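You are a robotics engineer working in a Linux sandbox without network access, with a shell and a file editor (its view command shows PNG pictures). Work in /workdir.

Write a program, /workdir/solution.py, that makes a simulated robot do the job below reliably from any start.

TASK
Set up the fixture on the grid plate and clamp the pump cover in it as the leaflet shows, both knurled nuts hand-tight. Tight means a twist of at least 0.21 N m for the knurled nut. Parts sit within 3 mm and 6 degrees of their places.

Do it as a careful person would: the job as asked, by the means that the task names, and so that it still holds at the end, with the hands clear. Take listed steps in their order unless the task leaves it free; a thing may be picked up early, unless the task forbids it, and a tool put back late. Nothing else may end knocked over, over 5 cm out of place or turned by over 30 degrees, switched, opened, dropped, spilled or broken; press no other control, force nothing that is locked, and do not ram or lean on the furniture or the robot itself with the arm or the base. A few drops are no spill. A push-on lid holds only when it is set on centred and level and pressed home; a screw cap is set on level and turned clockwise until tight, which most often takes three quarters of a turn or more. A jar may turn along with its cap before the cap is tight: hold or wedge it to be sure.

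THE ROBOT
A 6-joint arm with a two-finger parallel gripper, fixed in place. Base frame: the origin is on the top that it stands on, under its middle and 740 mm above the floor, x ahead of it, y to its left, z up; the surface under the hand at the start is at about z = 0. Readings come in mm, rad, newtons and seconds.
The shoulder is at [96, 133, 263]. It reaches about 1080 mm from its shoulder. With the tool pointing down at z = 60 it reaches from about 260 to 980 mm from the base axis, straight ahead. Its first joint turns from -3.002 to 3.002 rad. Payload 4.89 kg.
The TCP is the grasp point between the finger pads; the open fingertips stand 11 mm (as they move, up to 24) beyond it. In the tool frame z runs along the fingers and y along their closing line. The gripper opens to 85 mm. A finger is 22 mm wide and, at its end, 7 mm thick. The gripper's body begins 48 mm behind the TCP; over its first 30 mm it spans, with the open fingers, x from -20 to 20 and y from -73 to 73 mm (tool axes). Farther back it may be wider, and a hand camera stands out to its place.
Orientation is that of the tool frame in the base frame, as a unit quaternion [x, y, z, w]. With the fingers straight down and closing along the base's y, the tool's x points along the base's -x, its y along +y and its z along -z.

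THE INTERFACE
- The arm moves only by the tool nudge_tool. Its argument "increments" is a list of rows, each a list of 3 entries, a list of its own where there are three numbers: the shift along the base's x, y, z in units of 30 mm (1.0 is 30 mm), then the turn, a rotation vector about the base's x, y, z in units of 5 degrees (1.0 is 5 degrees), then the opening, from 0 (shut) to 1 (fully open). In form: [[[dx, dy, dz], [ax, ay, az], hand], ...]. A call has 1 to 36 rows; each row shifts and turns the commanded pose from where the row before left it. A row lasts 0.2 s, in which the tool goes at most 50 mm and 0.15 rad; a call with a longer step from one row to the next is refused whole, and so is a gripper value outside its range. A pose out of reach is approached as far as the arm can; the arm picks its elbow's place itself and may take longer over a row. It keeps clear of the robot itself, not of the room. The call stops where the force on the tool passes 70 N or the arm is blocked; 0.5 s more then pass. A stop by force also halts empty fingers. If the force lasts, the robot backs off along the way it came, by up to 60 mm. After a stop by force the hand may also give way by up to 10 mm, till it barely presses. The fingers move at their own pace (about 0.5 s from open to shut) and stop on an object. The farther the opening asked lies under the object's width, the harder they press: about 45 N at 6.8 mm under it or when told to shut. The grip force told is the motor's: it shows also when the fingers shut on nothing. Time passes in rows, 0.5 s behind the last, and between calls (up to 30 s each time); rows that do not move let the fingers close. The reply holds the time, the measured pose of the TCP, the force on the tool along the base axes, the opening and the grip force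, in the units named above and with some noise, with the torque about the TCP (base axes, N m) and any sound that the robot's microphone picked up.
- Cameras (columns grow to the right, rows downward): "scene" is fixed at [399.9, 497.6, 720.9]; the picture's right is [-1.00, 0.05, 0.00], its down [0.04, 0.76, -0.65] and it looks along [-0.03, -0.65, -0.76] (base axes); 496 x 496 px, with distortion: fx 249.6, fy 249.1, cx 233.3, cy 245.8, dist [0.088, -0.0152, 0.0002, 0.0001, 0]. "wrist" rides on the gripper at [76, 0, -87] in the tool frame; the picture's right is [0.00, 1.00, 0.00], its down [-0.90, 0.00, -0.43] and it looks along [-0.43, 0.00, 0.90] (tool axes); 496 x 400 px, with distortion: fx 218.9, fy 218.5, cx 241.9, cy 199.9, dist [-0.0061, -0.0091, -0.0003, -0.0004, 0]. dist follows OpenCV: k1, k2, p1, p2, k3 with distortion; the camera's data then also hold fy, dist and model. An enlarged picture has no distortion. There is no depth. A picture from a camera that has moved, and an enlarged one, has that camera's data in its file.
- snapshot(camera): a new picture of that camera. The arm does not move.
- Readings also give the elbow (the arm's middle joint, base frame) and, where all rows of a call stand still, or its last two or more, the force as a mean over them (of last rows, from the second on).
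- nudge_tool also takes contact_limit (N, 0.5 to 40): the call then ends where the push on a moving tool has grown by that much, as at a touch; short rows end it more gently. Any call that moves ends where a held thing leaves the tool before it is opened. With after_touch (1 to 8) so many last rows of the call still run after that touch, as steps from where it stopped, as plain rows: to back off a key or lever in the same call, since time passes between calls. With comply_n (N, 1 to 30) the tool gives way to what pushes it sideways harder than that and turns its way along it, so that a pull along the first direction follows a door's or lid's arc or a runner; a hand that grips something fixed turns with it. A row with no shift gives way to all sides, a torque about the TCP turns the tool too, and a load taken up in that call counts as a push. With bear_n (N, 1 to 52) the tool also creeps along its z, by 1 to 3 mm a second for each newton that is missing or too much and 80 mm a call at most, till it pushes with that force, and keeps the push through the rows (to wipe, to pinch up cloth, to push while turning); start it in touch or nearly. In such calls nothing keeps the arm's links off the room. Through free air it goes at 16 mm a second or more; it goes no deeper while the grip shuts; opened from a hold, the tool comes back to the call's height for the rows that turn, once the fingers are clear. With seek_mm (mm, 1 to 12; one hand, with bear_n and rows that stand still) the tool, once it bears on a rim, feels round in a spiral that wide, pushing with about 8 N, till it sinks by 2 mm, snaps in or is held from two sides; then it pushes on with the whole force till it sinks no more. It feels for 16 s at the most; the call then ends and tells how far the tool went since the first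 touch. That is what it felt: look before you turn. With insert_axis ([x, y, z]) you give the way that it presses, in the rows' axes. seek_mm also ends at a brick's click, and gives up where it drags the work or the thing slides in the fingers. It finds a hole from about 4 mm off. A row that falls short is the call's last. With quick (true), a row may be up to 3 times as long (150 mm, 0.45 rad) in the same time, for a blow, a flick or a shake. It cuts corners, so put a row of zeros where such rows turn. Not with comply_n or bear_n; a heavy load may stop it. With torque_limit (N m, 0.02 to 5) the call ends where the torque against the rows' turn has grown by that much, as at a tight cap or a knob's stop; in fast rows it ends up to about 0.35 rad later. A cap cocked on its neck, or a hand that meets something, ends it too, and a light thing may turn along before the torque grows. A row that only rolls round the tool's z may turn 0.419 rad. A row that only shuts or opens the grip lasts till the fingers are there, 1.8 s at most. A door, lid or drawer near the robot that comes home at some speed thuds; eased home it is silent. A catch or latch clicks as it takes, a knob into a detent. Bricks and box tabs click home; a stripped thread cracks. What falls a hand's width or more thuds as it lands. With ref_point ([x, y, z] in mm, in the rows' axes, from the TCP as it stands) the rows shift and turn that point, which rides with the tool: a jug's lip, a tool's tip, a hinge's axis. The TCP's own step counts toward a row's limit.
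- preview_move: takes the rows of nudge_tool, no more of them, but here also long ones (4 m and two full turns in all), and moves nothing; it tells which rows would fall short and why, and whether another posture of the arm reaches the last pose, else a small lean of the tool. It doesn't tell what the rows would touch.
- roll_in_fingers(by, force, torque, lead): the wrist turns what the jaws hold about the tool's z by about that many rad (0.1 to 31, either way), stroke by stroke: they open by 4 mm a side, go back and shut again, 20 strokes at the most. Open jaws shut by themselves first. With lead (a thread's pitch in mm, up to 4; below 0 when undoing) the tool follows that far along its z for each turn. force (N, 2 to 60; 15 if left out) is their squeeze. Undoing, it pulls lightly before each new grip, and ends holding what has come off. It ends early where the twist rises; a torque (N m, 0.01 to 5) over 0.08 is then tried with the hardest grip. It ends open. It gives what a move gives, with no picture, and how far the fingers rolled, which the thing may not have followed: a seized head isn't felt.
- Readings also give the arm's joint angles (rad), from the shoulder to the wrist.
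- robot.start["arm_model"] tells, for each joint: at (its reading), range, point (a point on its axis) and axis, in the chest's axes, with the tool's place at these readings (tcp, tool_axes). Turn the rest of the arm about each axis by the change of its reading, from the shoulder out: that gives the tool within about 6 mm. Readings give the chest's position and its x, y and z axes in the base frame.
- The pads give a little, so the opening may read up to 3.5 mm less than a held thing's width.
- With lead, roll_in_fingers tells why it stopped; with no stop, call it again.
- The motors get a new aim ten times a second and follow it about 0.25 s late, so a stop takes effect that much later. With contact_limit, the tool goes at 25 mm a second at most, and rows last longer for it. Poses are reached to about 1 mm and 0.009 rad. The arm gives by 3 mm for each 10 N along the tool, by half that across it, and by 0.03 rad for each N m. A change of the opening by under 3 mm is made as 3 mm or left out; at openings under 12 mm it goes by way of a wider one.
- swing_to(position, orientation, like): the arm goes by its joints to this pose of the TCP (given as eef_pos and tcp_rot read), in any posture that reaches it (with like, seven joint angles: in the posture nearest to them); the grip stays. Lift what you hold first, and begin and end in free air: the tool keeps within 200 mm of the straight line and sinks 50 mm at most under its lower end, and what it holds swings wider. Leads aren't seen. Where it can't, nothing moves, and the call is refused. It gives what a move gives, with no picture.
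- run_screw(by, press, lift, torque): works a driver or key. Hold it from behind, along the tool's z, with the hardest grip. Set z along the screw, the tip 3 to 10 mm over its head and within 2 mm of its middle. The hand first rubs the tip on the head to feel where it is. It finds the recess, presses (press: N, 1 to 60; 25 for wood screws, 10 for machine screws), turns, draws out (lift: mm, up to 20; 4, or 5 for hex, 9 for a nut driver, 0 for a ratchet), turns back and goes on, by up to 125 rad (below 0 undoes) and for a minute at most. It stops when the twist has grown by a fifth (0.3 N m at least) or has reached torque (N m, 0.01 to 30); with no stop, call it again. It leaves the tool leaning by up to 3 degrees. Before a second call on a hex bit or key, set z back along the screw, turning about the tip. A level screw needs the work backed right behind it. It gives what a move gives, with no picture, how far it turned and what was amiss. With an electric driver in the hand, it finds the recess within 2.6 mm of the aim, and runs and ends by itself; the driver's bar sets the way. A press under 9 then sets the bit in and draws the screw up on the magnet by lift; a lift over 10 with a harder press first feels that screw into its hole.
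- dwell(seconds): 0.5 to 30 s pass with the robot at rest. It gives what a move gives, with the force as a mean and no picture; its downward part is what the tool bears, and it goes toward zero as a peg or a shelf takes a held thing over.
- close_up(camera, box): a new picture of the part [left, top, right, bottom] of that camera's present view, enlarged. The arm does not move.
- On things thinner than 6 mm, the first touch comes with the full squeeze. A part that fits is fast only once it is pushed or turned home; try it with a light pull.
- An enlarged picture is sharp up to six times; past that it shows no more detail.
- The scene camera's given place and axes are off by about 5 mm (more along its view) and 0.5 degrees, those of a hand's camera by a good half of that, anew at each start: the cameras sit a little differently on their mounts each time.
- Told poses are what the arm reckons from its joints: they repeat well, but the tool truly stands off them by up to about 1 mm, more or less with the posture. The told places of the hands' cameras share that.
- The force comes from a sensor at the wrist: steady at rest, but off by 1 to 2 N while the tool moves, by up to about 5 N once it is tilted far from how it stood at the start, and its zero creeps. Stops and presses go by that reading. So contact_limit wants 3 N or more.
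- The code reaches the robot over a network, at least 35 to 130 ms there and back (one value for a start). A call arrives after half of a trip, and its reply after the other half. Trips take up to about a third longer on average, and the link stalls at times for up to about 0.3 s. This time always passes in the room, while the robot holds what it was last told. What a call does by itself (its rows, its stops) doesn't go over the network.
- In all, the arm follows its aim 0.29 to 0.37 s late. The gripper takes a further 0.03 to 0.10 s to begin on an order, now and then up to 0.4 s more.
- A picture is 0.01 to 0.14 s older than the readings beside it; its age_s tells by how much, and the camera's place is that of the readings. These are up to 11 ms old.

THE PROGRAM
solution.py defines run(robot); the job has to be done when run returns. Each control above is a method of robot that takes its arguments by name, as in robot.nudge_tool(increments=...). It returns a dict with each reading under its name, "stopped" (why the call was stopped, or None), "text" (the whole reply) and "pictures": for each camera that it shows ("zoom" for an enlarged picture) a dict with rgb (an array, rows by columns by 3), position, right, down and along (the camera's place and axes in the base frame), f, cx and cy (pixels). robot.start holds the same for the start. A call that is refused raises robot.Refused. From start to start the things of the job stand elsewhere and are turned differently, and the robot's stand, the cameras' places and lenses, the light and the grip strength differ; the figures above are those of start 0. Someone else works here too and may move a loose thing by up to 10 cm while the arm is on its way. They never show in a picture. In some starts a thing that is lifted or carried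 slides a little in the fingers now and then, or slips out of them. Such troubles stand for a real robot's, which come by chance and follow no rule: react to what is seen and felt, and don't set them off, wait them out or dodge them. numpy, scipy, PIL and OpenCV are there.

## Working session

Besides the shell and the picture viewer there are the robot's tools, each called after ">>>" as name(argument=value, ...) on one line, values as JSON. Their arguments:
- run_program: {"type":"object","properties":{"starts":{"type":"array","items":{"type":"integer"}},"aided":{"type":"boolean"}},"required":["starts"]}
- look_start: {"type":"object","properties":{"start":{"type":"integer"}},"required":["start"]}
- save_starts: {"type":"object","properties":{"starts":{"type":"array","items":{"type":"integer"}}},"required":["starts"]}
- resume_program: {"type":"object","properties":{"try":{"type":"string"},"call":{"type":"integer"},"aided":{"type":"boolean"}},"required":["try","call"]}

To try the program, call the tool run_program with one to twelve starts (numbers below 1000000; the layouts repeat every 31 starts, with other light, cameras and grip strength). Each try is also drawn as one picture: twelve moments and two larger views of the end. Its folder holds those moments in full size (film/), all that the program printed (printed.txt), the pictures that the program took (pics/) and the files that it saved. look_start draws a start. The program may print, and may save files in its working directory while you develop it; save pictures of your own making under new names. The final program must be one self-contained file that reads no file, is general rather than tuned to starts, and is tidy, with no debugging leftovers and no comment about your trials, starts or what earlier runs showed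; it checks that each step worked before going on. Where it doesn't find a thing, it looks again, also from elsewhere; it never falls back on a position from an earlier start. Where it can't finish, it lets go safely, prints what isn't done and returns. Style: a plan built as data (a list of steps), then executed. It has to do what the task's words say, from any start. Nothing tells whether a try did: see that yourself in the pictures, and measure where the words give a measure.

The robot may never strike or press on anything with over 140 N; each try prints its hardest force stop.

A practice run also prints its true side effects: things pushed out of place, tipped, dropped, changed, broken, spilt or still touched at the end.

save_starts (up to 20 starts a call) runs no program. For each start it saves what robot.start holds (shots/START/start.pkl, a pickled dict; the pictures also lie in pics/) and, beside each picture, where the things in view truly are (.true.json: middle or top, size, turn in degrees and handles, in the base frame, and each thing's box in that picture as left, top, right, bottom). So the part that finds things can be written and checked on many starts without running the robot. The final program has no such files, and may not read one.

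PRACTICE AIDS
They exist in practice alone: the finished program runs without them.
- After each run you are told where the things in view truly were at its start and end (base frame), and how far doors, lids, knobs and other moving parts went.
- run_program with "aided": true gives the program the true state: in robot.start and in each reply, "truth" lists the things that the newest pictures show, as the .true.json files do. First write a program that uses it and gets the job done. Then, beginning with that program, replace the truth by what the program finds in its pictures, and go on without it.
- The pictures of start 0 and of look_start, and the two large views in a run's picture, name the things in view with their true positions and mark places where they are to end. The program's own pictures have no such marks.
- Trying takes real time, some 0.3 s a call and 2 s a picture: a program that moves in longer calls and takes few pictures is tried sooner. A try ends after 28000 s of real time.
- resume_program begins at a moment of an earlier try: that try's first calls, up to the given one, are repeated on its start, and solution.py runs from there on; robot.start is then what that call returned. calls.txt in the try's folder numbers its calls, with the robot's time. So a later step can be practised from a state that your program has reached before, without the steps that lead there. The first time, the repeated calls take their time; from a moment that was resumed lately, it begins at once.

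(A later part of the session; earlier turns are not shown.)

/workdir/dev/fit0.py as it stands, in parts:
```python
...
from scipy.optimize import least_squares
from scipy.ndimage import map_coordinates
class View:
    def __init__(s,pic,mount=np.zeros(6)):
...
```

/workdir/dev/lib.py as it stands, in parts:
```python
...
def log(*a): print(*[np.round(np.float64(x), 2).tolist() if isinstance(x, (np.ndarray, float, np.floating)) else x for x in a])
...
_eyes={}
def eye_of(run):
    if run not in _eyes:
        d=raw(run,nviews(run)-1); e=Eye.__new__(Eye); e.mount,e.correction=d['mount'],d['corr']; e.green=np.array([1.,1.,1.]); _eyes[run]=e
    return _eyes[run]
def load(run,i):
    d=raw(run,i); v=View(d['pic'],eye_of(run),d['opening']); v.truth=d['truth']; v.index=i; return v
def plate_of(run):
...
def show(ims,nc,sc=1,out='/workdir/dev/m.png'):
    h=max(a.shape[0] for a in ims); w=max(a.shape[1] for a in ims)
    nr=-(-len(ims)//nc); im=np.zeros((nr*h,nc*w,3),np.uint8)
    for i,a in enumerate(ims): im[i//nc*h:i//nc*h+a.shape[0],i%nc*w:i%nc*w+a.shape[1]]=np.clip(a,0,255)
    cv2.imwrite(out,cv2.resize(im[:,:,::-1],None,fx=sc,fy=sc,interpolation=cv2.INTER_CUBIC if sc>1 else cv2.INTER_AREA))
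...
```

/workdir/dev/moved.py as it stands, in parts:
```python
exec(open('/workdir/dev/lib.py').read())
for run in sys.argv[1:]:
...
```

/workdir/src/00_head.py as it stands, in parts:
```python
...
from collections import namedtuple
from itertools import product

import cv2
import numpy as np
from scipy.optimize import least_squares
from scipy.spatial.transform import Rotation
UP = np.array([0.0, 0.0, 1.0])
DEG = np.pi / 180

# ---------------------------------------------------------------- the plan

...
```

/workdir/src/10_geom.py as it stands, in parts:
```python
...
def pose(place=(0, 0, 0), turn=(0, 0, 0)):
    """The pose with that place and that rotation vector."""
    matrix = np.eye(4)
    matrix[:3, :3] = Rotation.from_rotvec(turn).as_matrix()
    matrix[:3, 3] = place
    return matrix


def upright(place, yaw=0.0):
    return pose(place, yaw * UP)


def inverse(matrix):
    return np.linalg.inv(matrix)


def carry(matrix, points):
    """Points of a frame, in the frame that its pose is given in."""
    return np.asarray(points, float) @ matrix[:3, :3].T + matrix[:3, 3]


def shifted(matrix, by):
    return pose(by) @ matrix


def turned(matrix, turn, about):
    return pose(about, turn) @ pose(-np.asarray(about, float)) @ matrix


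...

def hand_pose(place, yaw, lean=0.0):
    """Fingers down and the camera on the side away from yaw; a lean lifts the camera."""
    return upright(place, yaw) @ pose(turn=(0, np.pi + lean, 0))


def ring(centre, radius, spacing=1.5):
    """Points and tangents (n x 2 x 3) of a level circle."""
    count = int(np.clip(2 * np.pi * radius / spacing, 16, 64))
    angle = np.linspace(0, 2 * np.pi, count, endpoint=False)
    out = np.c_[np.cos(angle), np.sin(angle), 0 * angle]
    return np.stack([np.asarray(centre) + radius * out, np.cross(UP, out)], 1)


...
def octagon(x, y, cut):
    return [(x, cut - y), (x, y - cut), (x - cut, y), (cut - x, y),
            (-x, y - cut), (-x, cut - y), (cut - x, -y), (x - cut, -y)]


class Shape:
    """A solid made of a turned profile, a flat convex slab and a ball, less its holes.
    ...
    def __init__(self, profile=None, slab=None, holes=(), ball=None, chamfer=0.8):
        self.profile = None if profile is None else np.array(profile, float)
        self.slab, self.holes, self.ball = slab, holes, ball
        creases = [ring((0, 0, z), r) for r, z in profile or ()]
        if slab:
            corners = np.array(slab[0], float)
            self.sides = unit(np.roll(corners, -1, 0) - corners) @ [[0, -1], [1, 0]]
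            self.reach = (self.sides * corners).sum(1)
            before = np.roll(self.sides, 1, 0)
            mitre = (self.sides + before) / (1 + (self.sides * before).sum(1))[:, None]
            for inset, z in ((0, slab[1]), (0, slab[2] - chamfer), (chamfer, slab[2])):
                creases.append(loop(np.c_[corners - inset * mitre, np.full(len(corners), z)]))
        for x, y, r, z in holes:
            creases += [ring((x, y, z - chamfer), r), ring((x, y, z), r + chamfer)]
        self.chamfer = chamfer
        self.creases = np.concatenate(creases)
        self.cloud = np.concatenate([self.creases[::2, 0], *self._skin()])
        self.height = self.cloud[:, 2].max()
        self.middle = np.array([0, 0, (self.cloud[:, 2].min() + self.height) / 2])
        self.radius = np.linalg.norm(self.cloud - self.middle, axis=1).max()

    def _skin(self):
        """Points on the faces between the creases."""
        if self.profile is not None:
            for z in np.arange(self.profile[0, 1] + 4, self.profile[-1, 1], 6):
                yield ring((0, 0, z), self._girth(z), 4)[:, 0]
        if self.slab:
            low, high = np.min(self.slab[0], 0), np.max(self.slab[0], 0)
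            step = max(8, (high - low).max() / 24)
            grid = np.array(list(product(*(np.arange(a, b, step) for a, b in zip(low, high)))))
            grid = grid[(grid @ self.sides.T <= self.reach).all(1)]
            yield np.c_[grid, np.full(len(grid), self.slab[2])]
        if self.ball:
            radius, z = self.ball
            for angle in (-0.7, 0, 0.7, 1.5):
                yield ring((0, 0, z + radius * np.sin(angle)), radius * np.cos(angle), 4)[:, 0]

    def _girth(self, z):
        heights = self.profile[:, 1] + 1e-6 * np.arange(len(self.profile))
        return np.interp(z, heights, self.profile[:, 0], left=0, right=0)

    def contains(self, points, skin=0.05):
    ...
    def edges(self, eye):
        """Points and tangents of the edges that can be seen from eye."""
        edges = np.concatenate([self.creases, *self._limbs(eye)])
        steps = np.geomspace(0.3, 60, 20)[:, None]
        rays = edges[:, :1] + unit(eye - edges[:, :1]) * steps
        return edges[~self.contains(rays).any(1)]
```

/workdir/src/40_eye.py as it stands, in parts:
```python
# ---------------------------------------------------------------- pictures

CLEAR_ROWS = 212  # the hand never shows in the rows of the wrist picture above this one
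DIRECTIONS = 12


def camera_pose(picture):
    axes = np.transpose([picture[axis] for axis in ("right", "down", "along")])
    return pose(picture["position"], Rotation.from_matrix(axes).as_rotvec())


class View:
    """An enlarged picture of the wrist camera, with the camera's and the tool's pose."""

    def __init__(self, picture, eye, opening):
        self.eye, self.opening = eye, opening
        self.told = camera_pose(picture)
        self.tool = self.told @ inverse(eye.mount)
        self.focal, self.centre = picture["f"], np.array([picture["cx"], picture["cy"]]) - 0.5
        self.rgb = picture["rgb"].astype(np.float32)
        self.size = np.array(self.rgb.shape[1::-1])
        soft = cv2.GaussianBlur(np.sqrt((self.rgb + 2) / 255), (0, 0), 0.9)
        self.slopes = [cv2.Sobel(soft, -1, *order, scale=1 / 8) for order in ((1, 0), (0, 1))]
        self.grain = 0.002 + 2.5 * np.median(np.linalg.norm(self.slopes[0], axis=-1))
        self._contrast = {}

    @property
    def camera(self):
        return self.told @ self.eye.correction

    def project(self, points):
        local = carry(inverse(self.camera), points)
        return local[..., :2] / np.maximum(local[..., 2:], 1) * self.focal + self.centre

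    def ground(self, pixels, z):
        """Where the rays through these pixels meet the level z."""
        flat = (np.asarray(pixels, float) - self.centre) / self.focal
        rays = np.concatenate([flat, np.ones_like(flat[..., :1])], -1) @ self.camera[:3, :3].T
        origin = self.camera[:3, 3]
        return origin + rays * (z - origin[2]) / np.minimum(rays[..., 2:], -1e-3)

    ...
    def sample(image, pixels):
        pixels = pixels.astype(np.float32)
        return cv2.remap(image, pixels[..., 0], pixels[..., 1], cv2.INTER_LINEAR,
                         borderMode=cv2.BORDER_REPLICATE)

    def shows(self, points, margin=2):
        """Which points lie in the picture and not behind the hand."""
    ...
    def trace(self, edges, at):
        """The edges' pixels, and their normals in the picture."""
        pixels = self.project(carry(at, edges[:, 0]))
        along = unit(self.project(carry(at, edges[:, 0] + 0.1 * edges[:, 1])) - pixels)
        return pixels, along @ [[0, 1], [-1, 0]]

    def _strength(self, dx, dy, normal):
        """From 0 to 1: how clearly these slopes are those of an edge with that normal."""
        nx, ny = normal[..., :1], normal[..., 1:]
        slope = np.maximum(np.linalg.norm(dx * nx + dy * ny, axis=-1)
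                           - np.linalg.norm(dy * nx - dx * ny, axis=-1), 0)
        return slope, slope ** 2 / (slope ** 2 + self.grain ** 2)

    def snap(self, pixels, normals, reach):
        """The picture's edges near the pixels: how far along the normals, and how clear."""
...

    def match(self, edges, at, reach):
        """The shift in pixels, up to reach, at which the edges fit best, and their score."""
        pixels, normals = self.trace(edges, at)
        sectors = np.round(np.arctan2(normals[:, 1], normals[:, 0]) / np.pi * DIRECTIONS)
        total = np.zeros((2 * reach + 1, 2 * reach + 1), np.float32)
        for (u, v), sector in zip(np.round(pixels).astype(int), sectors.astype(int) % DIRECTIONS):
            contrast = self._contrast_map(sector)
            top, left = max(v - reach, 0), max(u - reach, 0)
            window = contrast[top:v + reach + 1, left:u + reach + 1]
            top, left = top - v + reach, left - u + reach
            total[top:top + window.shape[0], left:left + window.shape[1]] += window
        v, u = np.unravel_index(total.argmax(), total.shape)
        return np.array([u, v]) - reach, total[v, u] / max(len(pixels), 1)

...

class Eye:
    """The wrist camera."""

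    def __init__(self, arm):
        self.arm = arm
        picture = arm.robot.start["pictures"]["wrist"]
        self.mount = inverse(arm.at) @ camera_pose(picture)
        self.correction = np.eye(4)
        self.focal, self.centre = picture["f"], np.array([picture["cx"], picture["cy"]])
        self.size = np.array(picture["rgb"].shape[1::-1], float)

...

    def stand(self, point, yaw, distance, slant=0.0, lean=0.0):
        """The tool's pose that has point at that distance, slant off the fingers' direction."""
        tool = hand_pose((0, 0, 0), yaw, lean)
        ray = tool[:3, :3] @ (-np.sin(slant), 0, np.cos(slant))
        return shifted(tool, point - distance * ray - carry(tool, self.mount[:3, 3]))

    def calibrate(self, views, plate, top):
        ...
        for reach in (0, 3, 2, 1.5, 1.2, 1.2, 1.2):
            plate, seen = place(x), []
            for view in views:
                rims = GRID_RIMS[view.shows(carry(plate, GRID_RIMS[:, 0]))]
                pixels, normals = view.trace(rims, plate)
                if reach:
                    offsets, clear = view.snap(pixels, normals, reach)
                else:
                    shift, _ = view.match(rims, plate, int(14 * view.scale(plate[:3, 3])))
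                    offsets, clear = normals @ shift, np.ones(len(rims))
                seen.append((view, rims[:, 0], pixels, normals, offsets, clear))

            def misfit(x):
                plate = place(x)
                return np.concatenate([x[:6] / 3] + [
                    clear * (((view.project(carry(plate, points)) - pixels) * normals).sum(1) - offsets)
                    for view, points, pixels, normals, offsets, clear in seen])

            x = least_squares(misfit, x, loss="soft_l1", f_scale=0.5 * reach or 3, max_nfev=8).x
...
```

View /workdir/dev/m.png

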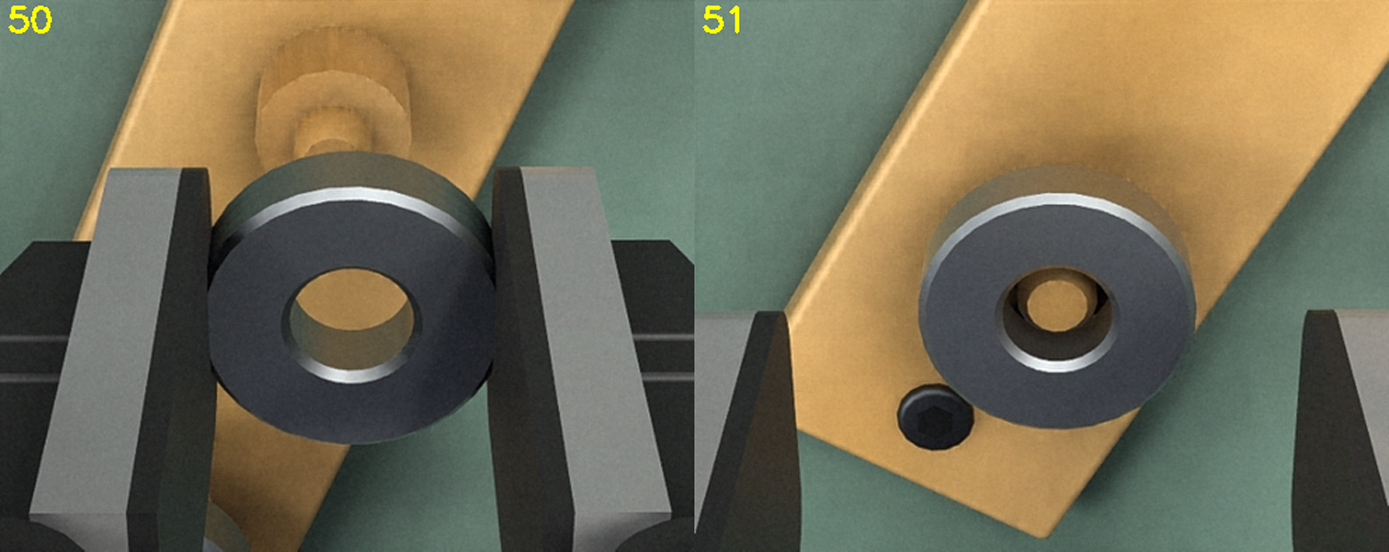

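```bash
cd /workdir; mkdir -p old; cp -r src old/src_a; python - <<'E'
import re
g=open('src/10_geom.py').read()
g=g.replace('''def hand_pose(place, yaw, lean=0.0):
    """Fingers down and the camera on the side away from yaw; a lean lifts the camera."""
    return upright(place, yaw) @ pose(turn=(0, np.pi + lean, 0))

''','''def tipped(place, yaw, tilt):
    """The pose whose z has tipped by that much towards yaw."""
    return upright(place, yaw) @ pose(turn=(0, tilt, 0))


def hand_pose(place, yaw, lean=0.0):
    """Fingers down and the camera on the side away from yaw; a lean lifts the camera."""
    return tipped(place, yaw, np.pi + lean)


def lattice(*ranges):
    """All points whose coordinates are taken from these ranges."""
    return np.stack(np.meshgrid(*ranges, indexing="ij"), -1).reshape(-1, len(ranges)).astype(float)


def within(reach, step=1.0):
    """Numbers a step apart from -reach to reach, with 0 among them."""
    return step * np.arange(-int(reach / step), int(reach / step) + 1)


def apart(a, b):
    """How far points are apart, seen from above."""
    return np.linalg.norm(np.asarray(a)[..., :2] - np.asarray(b)[..., :2], axis=-1)

''')
a=g.index('        self.cloud = np.concatenate([self.creases[::2'); b=g.index('        if self.ball:\n            radius, z = self.ball')
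g=g[:a]+'''        self.cloud = np.concatenate([self.creases[::2, 0], *self._skin()])
        low, high = self.cloud.min(0), self.cloud.max(0)
        self.box = np.array([[low * (1, 0, 1), high]])
        self.middle = (low + high) / 2 * UP
        inner = lattice(*np.linspace(low, high, 12)[1:-1].T)
        inner = inner[self.contains(inner, 1.2)]
        self.core = inner[np.linspace(0, len(inner) - 1, 40).astype(int)]

    def _skin(self):
        """Points on the faces between the creases."""
        if self.profile is not None:
            for z in np.arange(self.profile[0, 1] + 4, self.profile[-1, 1], 6):
                yield ring((0, 0, z), self._girth(z), 4)[:, 0]
        if self.slab:
            corners, _, top = self.slab
            grid = lattice(*(within(reach, 5) for reach in np.max(corners, 0)), [top])
            yield grid[(grid[:, :2] @ self.sides.T <= self.reach).all(1)]
'''+g[b:]
g=g.replace('''        return edges[~self.contains(rays).any(1)]
''','''        return edges[~self.contains(rays).any(1)]

    def resting(self, at, spot):
        """The pose turned like at, with the shape's middle over spot and its underside on it."""
        lowest = carry(at, self.cloud)[:, 2].min()
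        return shifted(at, spot - np.r_[carry(at, self.middle)[:2], lowest])
''')
open('src/10_geom.py','w').write(g)
E
cat > src/20_things.py <<'E'
# ---------------------------------------------------------------- the things

PLATE_THICK = 22
STUD_TOP = 55
THREAD_PITCH = 1.25
STUDS = [(-80, 0, 0), (80, 0, 0)]
GRID = np.array([(x, y, 0) for x in range(-120, 121, 40) for y in (-40, 0, 40)
                 if (x, y, 0) not in STUDS], float)
GRID_RIMS = np.concatenate([ring(hole - depth * UP, radius) for hole in GRID
                            for radius, depth in ((6.2, 0.9), (7.1, 0))])
PLATE = Shape(slab=(octagon(145, 65, 4), -PLATE_THICK, 0))
PLATE_TABS = Shape(slab=(octagon(166, 12, 1), -PLATE_THICK, -10))
STUD = Shape([(7.5, 0), (7.5, 6), (4, 6), (4, STUD_TOP - 2), (3, STUD_TOP)])
PEG_SHOULDER = 14  # the washers wait on pegs
PEG = Shape([(7, 0), (7, PEG_SHOULDER), (3.2, PEG_SHOULDER), (3.2, 20)])
LEAFLET_WIDTH = 420  # a tent card, with its origin in the middle of its front foot
LEAFLET = np.array([(x, y, z) for x in within(LEAFLET_WIDTH / 2, 15) for foot in (0, 193)
                    for y, z in np.linspace((foot, 0), (150, 265), 21)])

# width: across the grip; band: the heights between which it can be gripped;
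# floor: the least height of the fingertips; entry: how far over its seat it meets the fixture;
# rests: the tilts at which it can lie, in degrees; repeat: the turn after which it looks
# the same (0 for round parts); grips: where along its x it can be gripped.
Kind = namedtuple("Kind", "shape colour width band floor entry rests repeat grips",
                  defaults=(0, (0,)))

KINDS = {
    "rest pad": Kind(
        Shape([(4.5, 0), (5.5, 1.2), (5.5, 14), (10, 14), (10, 27), (9, 28)]),
        "dark", 20, (14, 27), 16.5, 14, (0, 90, 180)),
    "locating pin": Kind(
        Shape([(4.7, 0), (5.9, 1.5), (5.9, 14), (10, 14), (10, 28), (5, 28), (5, 37), (3.3, 40)]),
        "brass", 20, (14, 28), 16.5, 14, (0, 90)),
    "heel post": Kind(
        Shape([(4.5, 0), (5.4, 1.2), (5.4, 14), (10, 14), (10, 42), (4, 42), (4, 48), (2.3, 51)]),
        "red", 20, (14, 42), 17, 14, (0, 90)),
    "datum ball": Kind(
        Shape([(4.9, 0), (5.9, 1.2), (5.9, 14), (9, 14), (9, 24), (3.9, 24), (3.9, 35)],
              ball=(8, 42)),
        "grey", 18, (14, 24), 16, 14, (0, 93)),
    "pump cover": Kind(
        Shape([(21, 14), (21, 33), (20, 34)], (octagon(55, 55, 8), 0, 14),
              [(40, 40, 5.3, 14), (-40, -40, 5.3, 14), (40, -40, 3.2, 14), (-40, 40, 3.2, 14),
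               (0, 0, 11, 34)]),
        "grey", 42, (14, 33), 16.5, 12, (0,), np.pi),
    "clamp strap": Kind(
        Shape(slab=([(-46, -12), (32, -12), (46, -6), (46, 6), (32, 12), (-46, 12)], 0, 12),
              holes=[(6, 0, 4.7, 12), (-34, 0, 4.7, 12)]),
        "blue", 24, (0, 12), 2.5, STUD_TOP - 28, (0,), 2 * np.pi, (0, -16, 16, -32)),
    "thick washer": Kind(
        Shape([(11, 0), (11, 5.4), (10.4, 6)], holes=[(0, 0, 4.25, 6)], chamfer=0.6),
        "grey", 22, (0, 6), 0.8, STUD_TOP - 40, (0, 90)),
    "knurled nut": Kind(
        Shape([(10, 0), (10, 4), (15.7, 4), (15.7, 17.2), (15.1, 18)], holes=[(0, 0, 4.1, 18)],
              chamfer=0.3),
        "dark", 31.5, (4, 17.5), 4.5, STUD_TOP - 46, (0, 90, 180)),
}


class Thing:
    """A part, where it was last seen."""

    def __init__(self, name, at):
        self.name, self.kind, self.shape, self.at = name, KINDS[name], KINDS[name].shape, at

    @property
    def middle(self):
        return carry(self.at, self.shape.middle)

    @property
    def cloud(self):
        return carry(self.at, self.shape.cloud)


E
python - <<'E'
e=open('/workdir/old/src_a/40_eye.py').read()
head='''# ---------------------------------------------------------------- pictures

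CLEAR_ROWS = 212  # the hand never shows in the rows of the wrist picture above this one
DIRECTIONS = 12

# log(red / green) and log(blue / green), counted from the table's, and how much they vary.
HUES = {"table": (0, 0, 0.045), "grey": (0.14, 0.13, 0.055), "brass": (0.33, -0.42, 0.13),
        "red": (1.0, -0.07, 0.27), "blue": (-0.17, 0.48, 0.13)}


def camera_pose(picture):
    axes = np.transpose([picture[axis] for axis in ("right", "down", "along")])
    return pose(picture["position"], Rotation.from_matrix(axes).as_rotvec())


def disc(radius):
    return cv2.getStructuringElement(cv2.MORPH_ELLIPSE, (2 * int(round(radius)) + 1,) * 2)


class View:
    """An enlarged picture of the wrist camera, with the camera's and the tool's pose."""

    def __init__(self, picture, eye, opening, shrink=1):
        self.picture, self.eye, self.opening = picture, eye, opening
        self.told = camera_pose(picture)
        self.tool = self.told @ inverse(eye.mount)
        self.focal = picture["f"] / shrink
        self.centre = np.array([picture["cx"], picture["cy"]]) / shrink - 0.5
        self.rgb = cv2.resize(picture["rgb"].astype(np.float32), None, fx=1 / shrink,
                              fy=1 / shrink, interpolation=cv2.INTER_AREA)
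        self.size = np.array(self.rgb.shape[1::-1])
        soft = cv2.GaussianBlur(np.sqrt((self.rgb + 2) / 255), (0, 0), 0.9)
        self.slopes = [cv2.Sobel(soft, -1, *order, scale=1 / 8) for order in ((1, 0), (0, 1))]
        self.grain = 0.002 + 2.5 * np.median(np.linalg.norm(self.slopes[0], axis=-1))
        self._shrunk = {}

    def coarse(self, point):
        """The same view with about one and a half pixels to a mm at that point."""
        shrink = int(round(self.scale(point) / 1.5))
        if shrink > 1 and shrink not in self._shrunk:
            self._shrunk[shrink] = View(self.picture, self.eye, self.opening, shrink)
        return self._shrunk.get(shrink, self)

    @cached_property
    def paints(self):
        """For each colour, where the picture has it."""
        light = np.log(cv2.GaussianBlur(self.rgb, (0, 0), 0.8) + 6) - self.eye.table_light
        hue, level = light[..., ::2] - light[..., 1:2], light.mean(2)
        nearest = np.argmin([np.linalg.norm(hue - centre, axis=-1) / spread
                             for *centre, spread in HUES.values()], 0)
        paints = {name: nearest == index for index, name in enumerate(HUES)}
        black = paints["table"] & (level < -0.9)
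        paints["table"] &= ~black
        paints["grey"] |= black
        paints["dark"] = paints["grey"] & (level < -0.1)
        paints["pale"] = paints["grey"] & (level > -0.6)
        return {name: mask.astype(np.float32) for name, mask in paints.items()}

    @cached_property
    def contrasts(self):
        """For each direction, where the picture has an edge across it."""
        angles = np.arange(DIRECTIONS, dtype=np.float32) * np.pi / DIRECTIONS
        return [cv2.GaussianBlur(self._strength(*self.slopes, normal)[1], (0, 0), 0.8)
                for normal in np.c_[np.cos(angles), np.sin(angles)]]

'''
a=e.index('    @property\n    def camera(self)'); b=e.index('    def match(self')
mid=e[a:b]
rest='''    def match(self, edges, at, shifts, paint=None, core=()):
        """For each shift of the pose: the share of the edges that fit, less where the
        points of the core don't have that paint."""
        pixels, normals = self.trace(edges, at)
        middle = carry(at, edges[:, 0].mean(0))
        offsets = self.project(middle + shifts) - self.project(middle)
        low = offsets.min(0)
        size = np.ceil(offsets.max(0) - low).astype(int) + 2

        def mean(images, pixels):
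            total = sum(cv2.getRectSubPix(image, size.tolist(), centre.tolist())
                        for image, centre in zip(images, pixels + low + (size - 1) / 2))
            return map_coordinates(total, (offsets - low).T[::-1], order=1) / len(pixels)

        sectors = np.round(np.arctan2(normals[:, 1], normals[:, 0]) / np.pi * DIRECTIONS)
        share = mean([self.contrasts[int(sector) % DIRECTIONS] for sector in sectors], pixels)
        if len(core):
            share *= np.minimum(mean(repeat(self.paints[paint]), self.project(core)) / 0.6, 1)
        return share

    def scores(self, kind, at, shifts):
        """How well a part fits at each shift of its pose, and how many of its edges show."""
        edges, core = self.outline(kind.shape, at), carry(at, kind.shape.core)
        if len(edges) < 12:
            return np.zeros(len(shifts)), 1e-9
        edges, shown = edges[::1 + len(edges) // 120], len(edges)
        return self.match(edges, at, shifts, kind.colour, core[self.shows(core)]), shown

    def agreement(self, kind, at):
        """From 0 to 1: how well a part at that pose explains the picture."""
        edges, core = self.outline(kind.shape, at), carry(at, kind.shape.core)
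        core = core[self.shows(core)]
        if len(edges) < 12 or not len(core):
            return 0.0
        painted = self.sample(self.coarse(core[0]).paints[kind.colour],
                              self.coarse(core[0]).project(core)[None]).mean()
        return self.snap(*self.trace(edges, at), 1.0)[1].mean() * min(painted / 0.6, 1)

    def blobs(self, kind, level, known):
        """Places at that level where there is a patch of the part's colour and about its
        size, outside the known clouds of points."""
        mask = self.paints[kind.colour].astype(np.uint8)
        scale = self.scale(self.ground(self.size / 2, level))
        for cloud in known:
            pixels = np.clip(self.project(cloud), -5000, 5000).astype(np.int32)
            cv2.fillConvexPoly(mask, cv2.convexHull(pixels), 0)
        length, width = np.ptp(kind.shape.cloud, axis=0).max(), np.ptp(kind.shape.cloud[:, 1])
        outlines = cv2.findContours(mask, cv2.RETR_LIST, cv2.CHAIN_APPROX_SIMPLE)[0]
        for outline in outlines:
            if cv2.contourArea(outline) < (0.6 * width * scale) ** 2:
                cv2.fillPoly(mask, [outline], 1)
        solid = cv2.distanceTransform(mask, cv2.DIST_L2, 3) / scale
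        spots = []
        for least in (0.12 * width, 0.3 * width):
            _, _, stats, centres = cv2.connectedComponentsWithStats((solid > least).astype(np.uint8))
            spots += [self.ground(centre, level) for (*_, area), centre in zip(stats[1:], centres[1:])
                      if (0.4 * width - 2 * least) * width < area / scale ** 2 < 2 * length * width]
        return [spot for spot in spots if self.shows(spot)]


def refine(views, shape, at, spread, axes=np.eye(3)):
    """Fit a shape's pose to the edges in the views.

    spread: how far it may be off along and about the axes (columns), in mm and rad.
    """
    spread, change, centre, start = np.array(spread, float), np.zeros(6), carry(at, shape.middle), at

    def moved(change):
        step = change * spread
        return shifted(turned(start, axes @ step[3:], centre), axes @ step[:3])

    for reach in (3, 2, 2, 1.5, 1.2, 1.2):
        rows = [np.zeros((0, 8))]
        for view in views:
            edges = view.outline(shape, at)
            if len(edges) >= 12:
                pixels, normals = view.trace(edges, at)
                slopes = [((view.project(carry(moved(change + 0.01 * d), edges[:, 0])) - pixels)
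                           * normals).sum(1) / 0.01 for d in np.eye(6)]
                rows.append(np.transpose([*view.snap(pixels, normals, reach), *slopes]))
        rows = np.concatenate(rows)
        offsets, clear, slopes, step = rows[:, 0], rows[:, 1], rows[:, 2:], np.zeros(6)
        for _ in range(3):
            weight = clear ** 2 / (1 + ((offsets - slopes @ step) / (0.6 * reach)) ** 2) / reach ** 2
            step = np.linalg.solve(slopes.T * weight @ slopes + np.eye(6),
                                   slopes.T * weight @ offsets - change)
        change += step
        at = moved(change)
    return at


def seek(views, kind, guesses, shifts, spread, axes=np.eye(3), keep=3):
    """The pose, near a guess moved by one of the shifts, at which a part fits the views best.

    Gives its agreement and the pose.
    """
    rough, fitted = [], []
    for at in guesses:
        scores, weights = zip(*(view.coarse(at[:3, 3]).scores(kind, at, shifts) for view in views))
        total = np.average(scores, 0, weights) - 0.0005 * np.linalg.norm(shifts, axis=1)
        rough.append((total.max(), shifted(at, shifts[total.argmax()])))
    rough.sort(key=first, reverse=True)
    for score, at in rough[:keep]:
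        if score > max(0.15, 0.8 * rough[0][0]):
            at = refine(views, kind.shape, at, spread, axes)
            fitted.append((np.mean([view.agreement(kind, at) for view in views]), at))
    return max(fitted, key=first, default=(0.0, guesses[0]))


'''
a=e.index('class Eye:')
tail=e[a:]
tail=tail.replace('''                    shift, _ = view.match(rims, plate, int(14 * view.scale(plate[:3, 3])))
                    offsets, clear = normals @ shift, np.ones(len(rims))
''','''                    shifts = lattice(within(14, 0.5), within(14, 0.5), [0])
                    shift = shifts[view.match(rims, plate, shifts).argmax()]
                    moved = view.project(carry(plate, rims[:, 0]) + shift) - pixels
                    offsets, clear = (moved * normals).sum(1), np.ones(len(rims))
''').replace('''        self.correction = np.eye(4)
''','''        self.correction = np.eye(4)
        self.table_light = None
''').replace('''    def stand(self''','''    def take_table_colour(self, view, plate):
        """Colours are judged against that of the table round the plate."""
        around = lattice(within(200, 5), within(110, 5), [-PLATE_THICK])
        around = carry(plate, around[(np.abs(around[:, :2]) > (170, 85)).any(1)])
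        colours = view.sample(view.rgb, view.project(around[view.shows(around)])[None])[0]
        self.table_light = np.median(np.log(colours + 6), 0)

    def stand(self''')
open('/workdir/src/40_eye.py','w').write(head+mid+rest+tail)
h=open('/workdir/src/00_head.py').read()
h=h.replace('''from itertools import product
''','''from functools import cached_property
from itertools import product, repeat
from operator import itemgetter
''').replace('''from scipy.optimize''','''from scipy.ndimage import map_coordinates
from scipy.optimize''').replace('''DEG = np.pi / 180
''','''DEG = np.pi / 180
first = itemgetter(0)
''')
open('/workdir/src/00_head.py','w').write(h)
l=open('/workdir/dev/lib.py').read()
l=l.replace("e.green=np.array([1.,1.,1.]); _eyes[run]=e","_eyes[run]=e; e.take_table_colour(load(run,1),plate_of(run))")
open('/workdir/dev/lib.py','w').write(l)
E
mv src/50_cell.py old/; cat > dev/t.py <<'E'
exec(open('/workdir/dev/lib.py').read())
ims=[]
C={'table':(0,90,0),'grey':(200,200,200),'dark':(90,90,90),'brass':(255,200,0),'red':(255,0,0),'blue':(0,0,255)}
for run,i in (('009_start0',9),('009_start0',12),('010_start6',8),('010_start7',11),('010_start4',11),('010_start5',12)):
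    v=load(run,i); im=np.zeros_like(v.rgb)
    for k,c in C.items(): im[v.paints[k]>0]=c
    ims.append(im)
show(ims,3)
E
python dev/t.py
```

```text
(no output)
```

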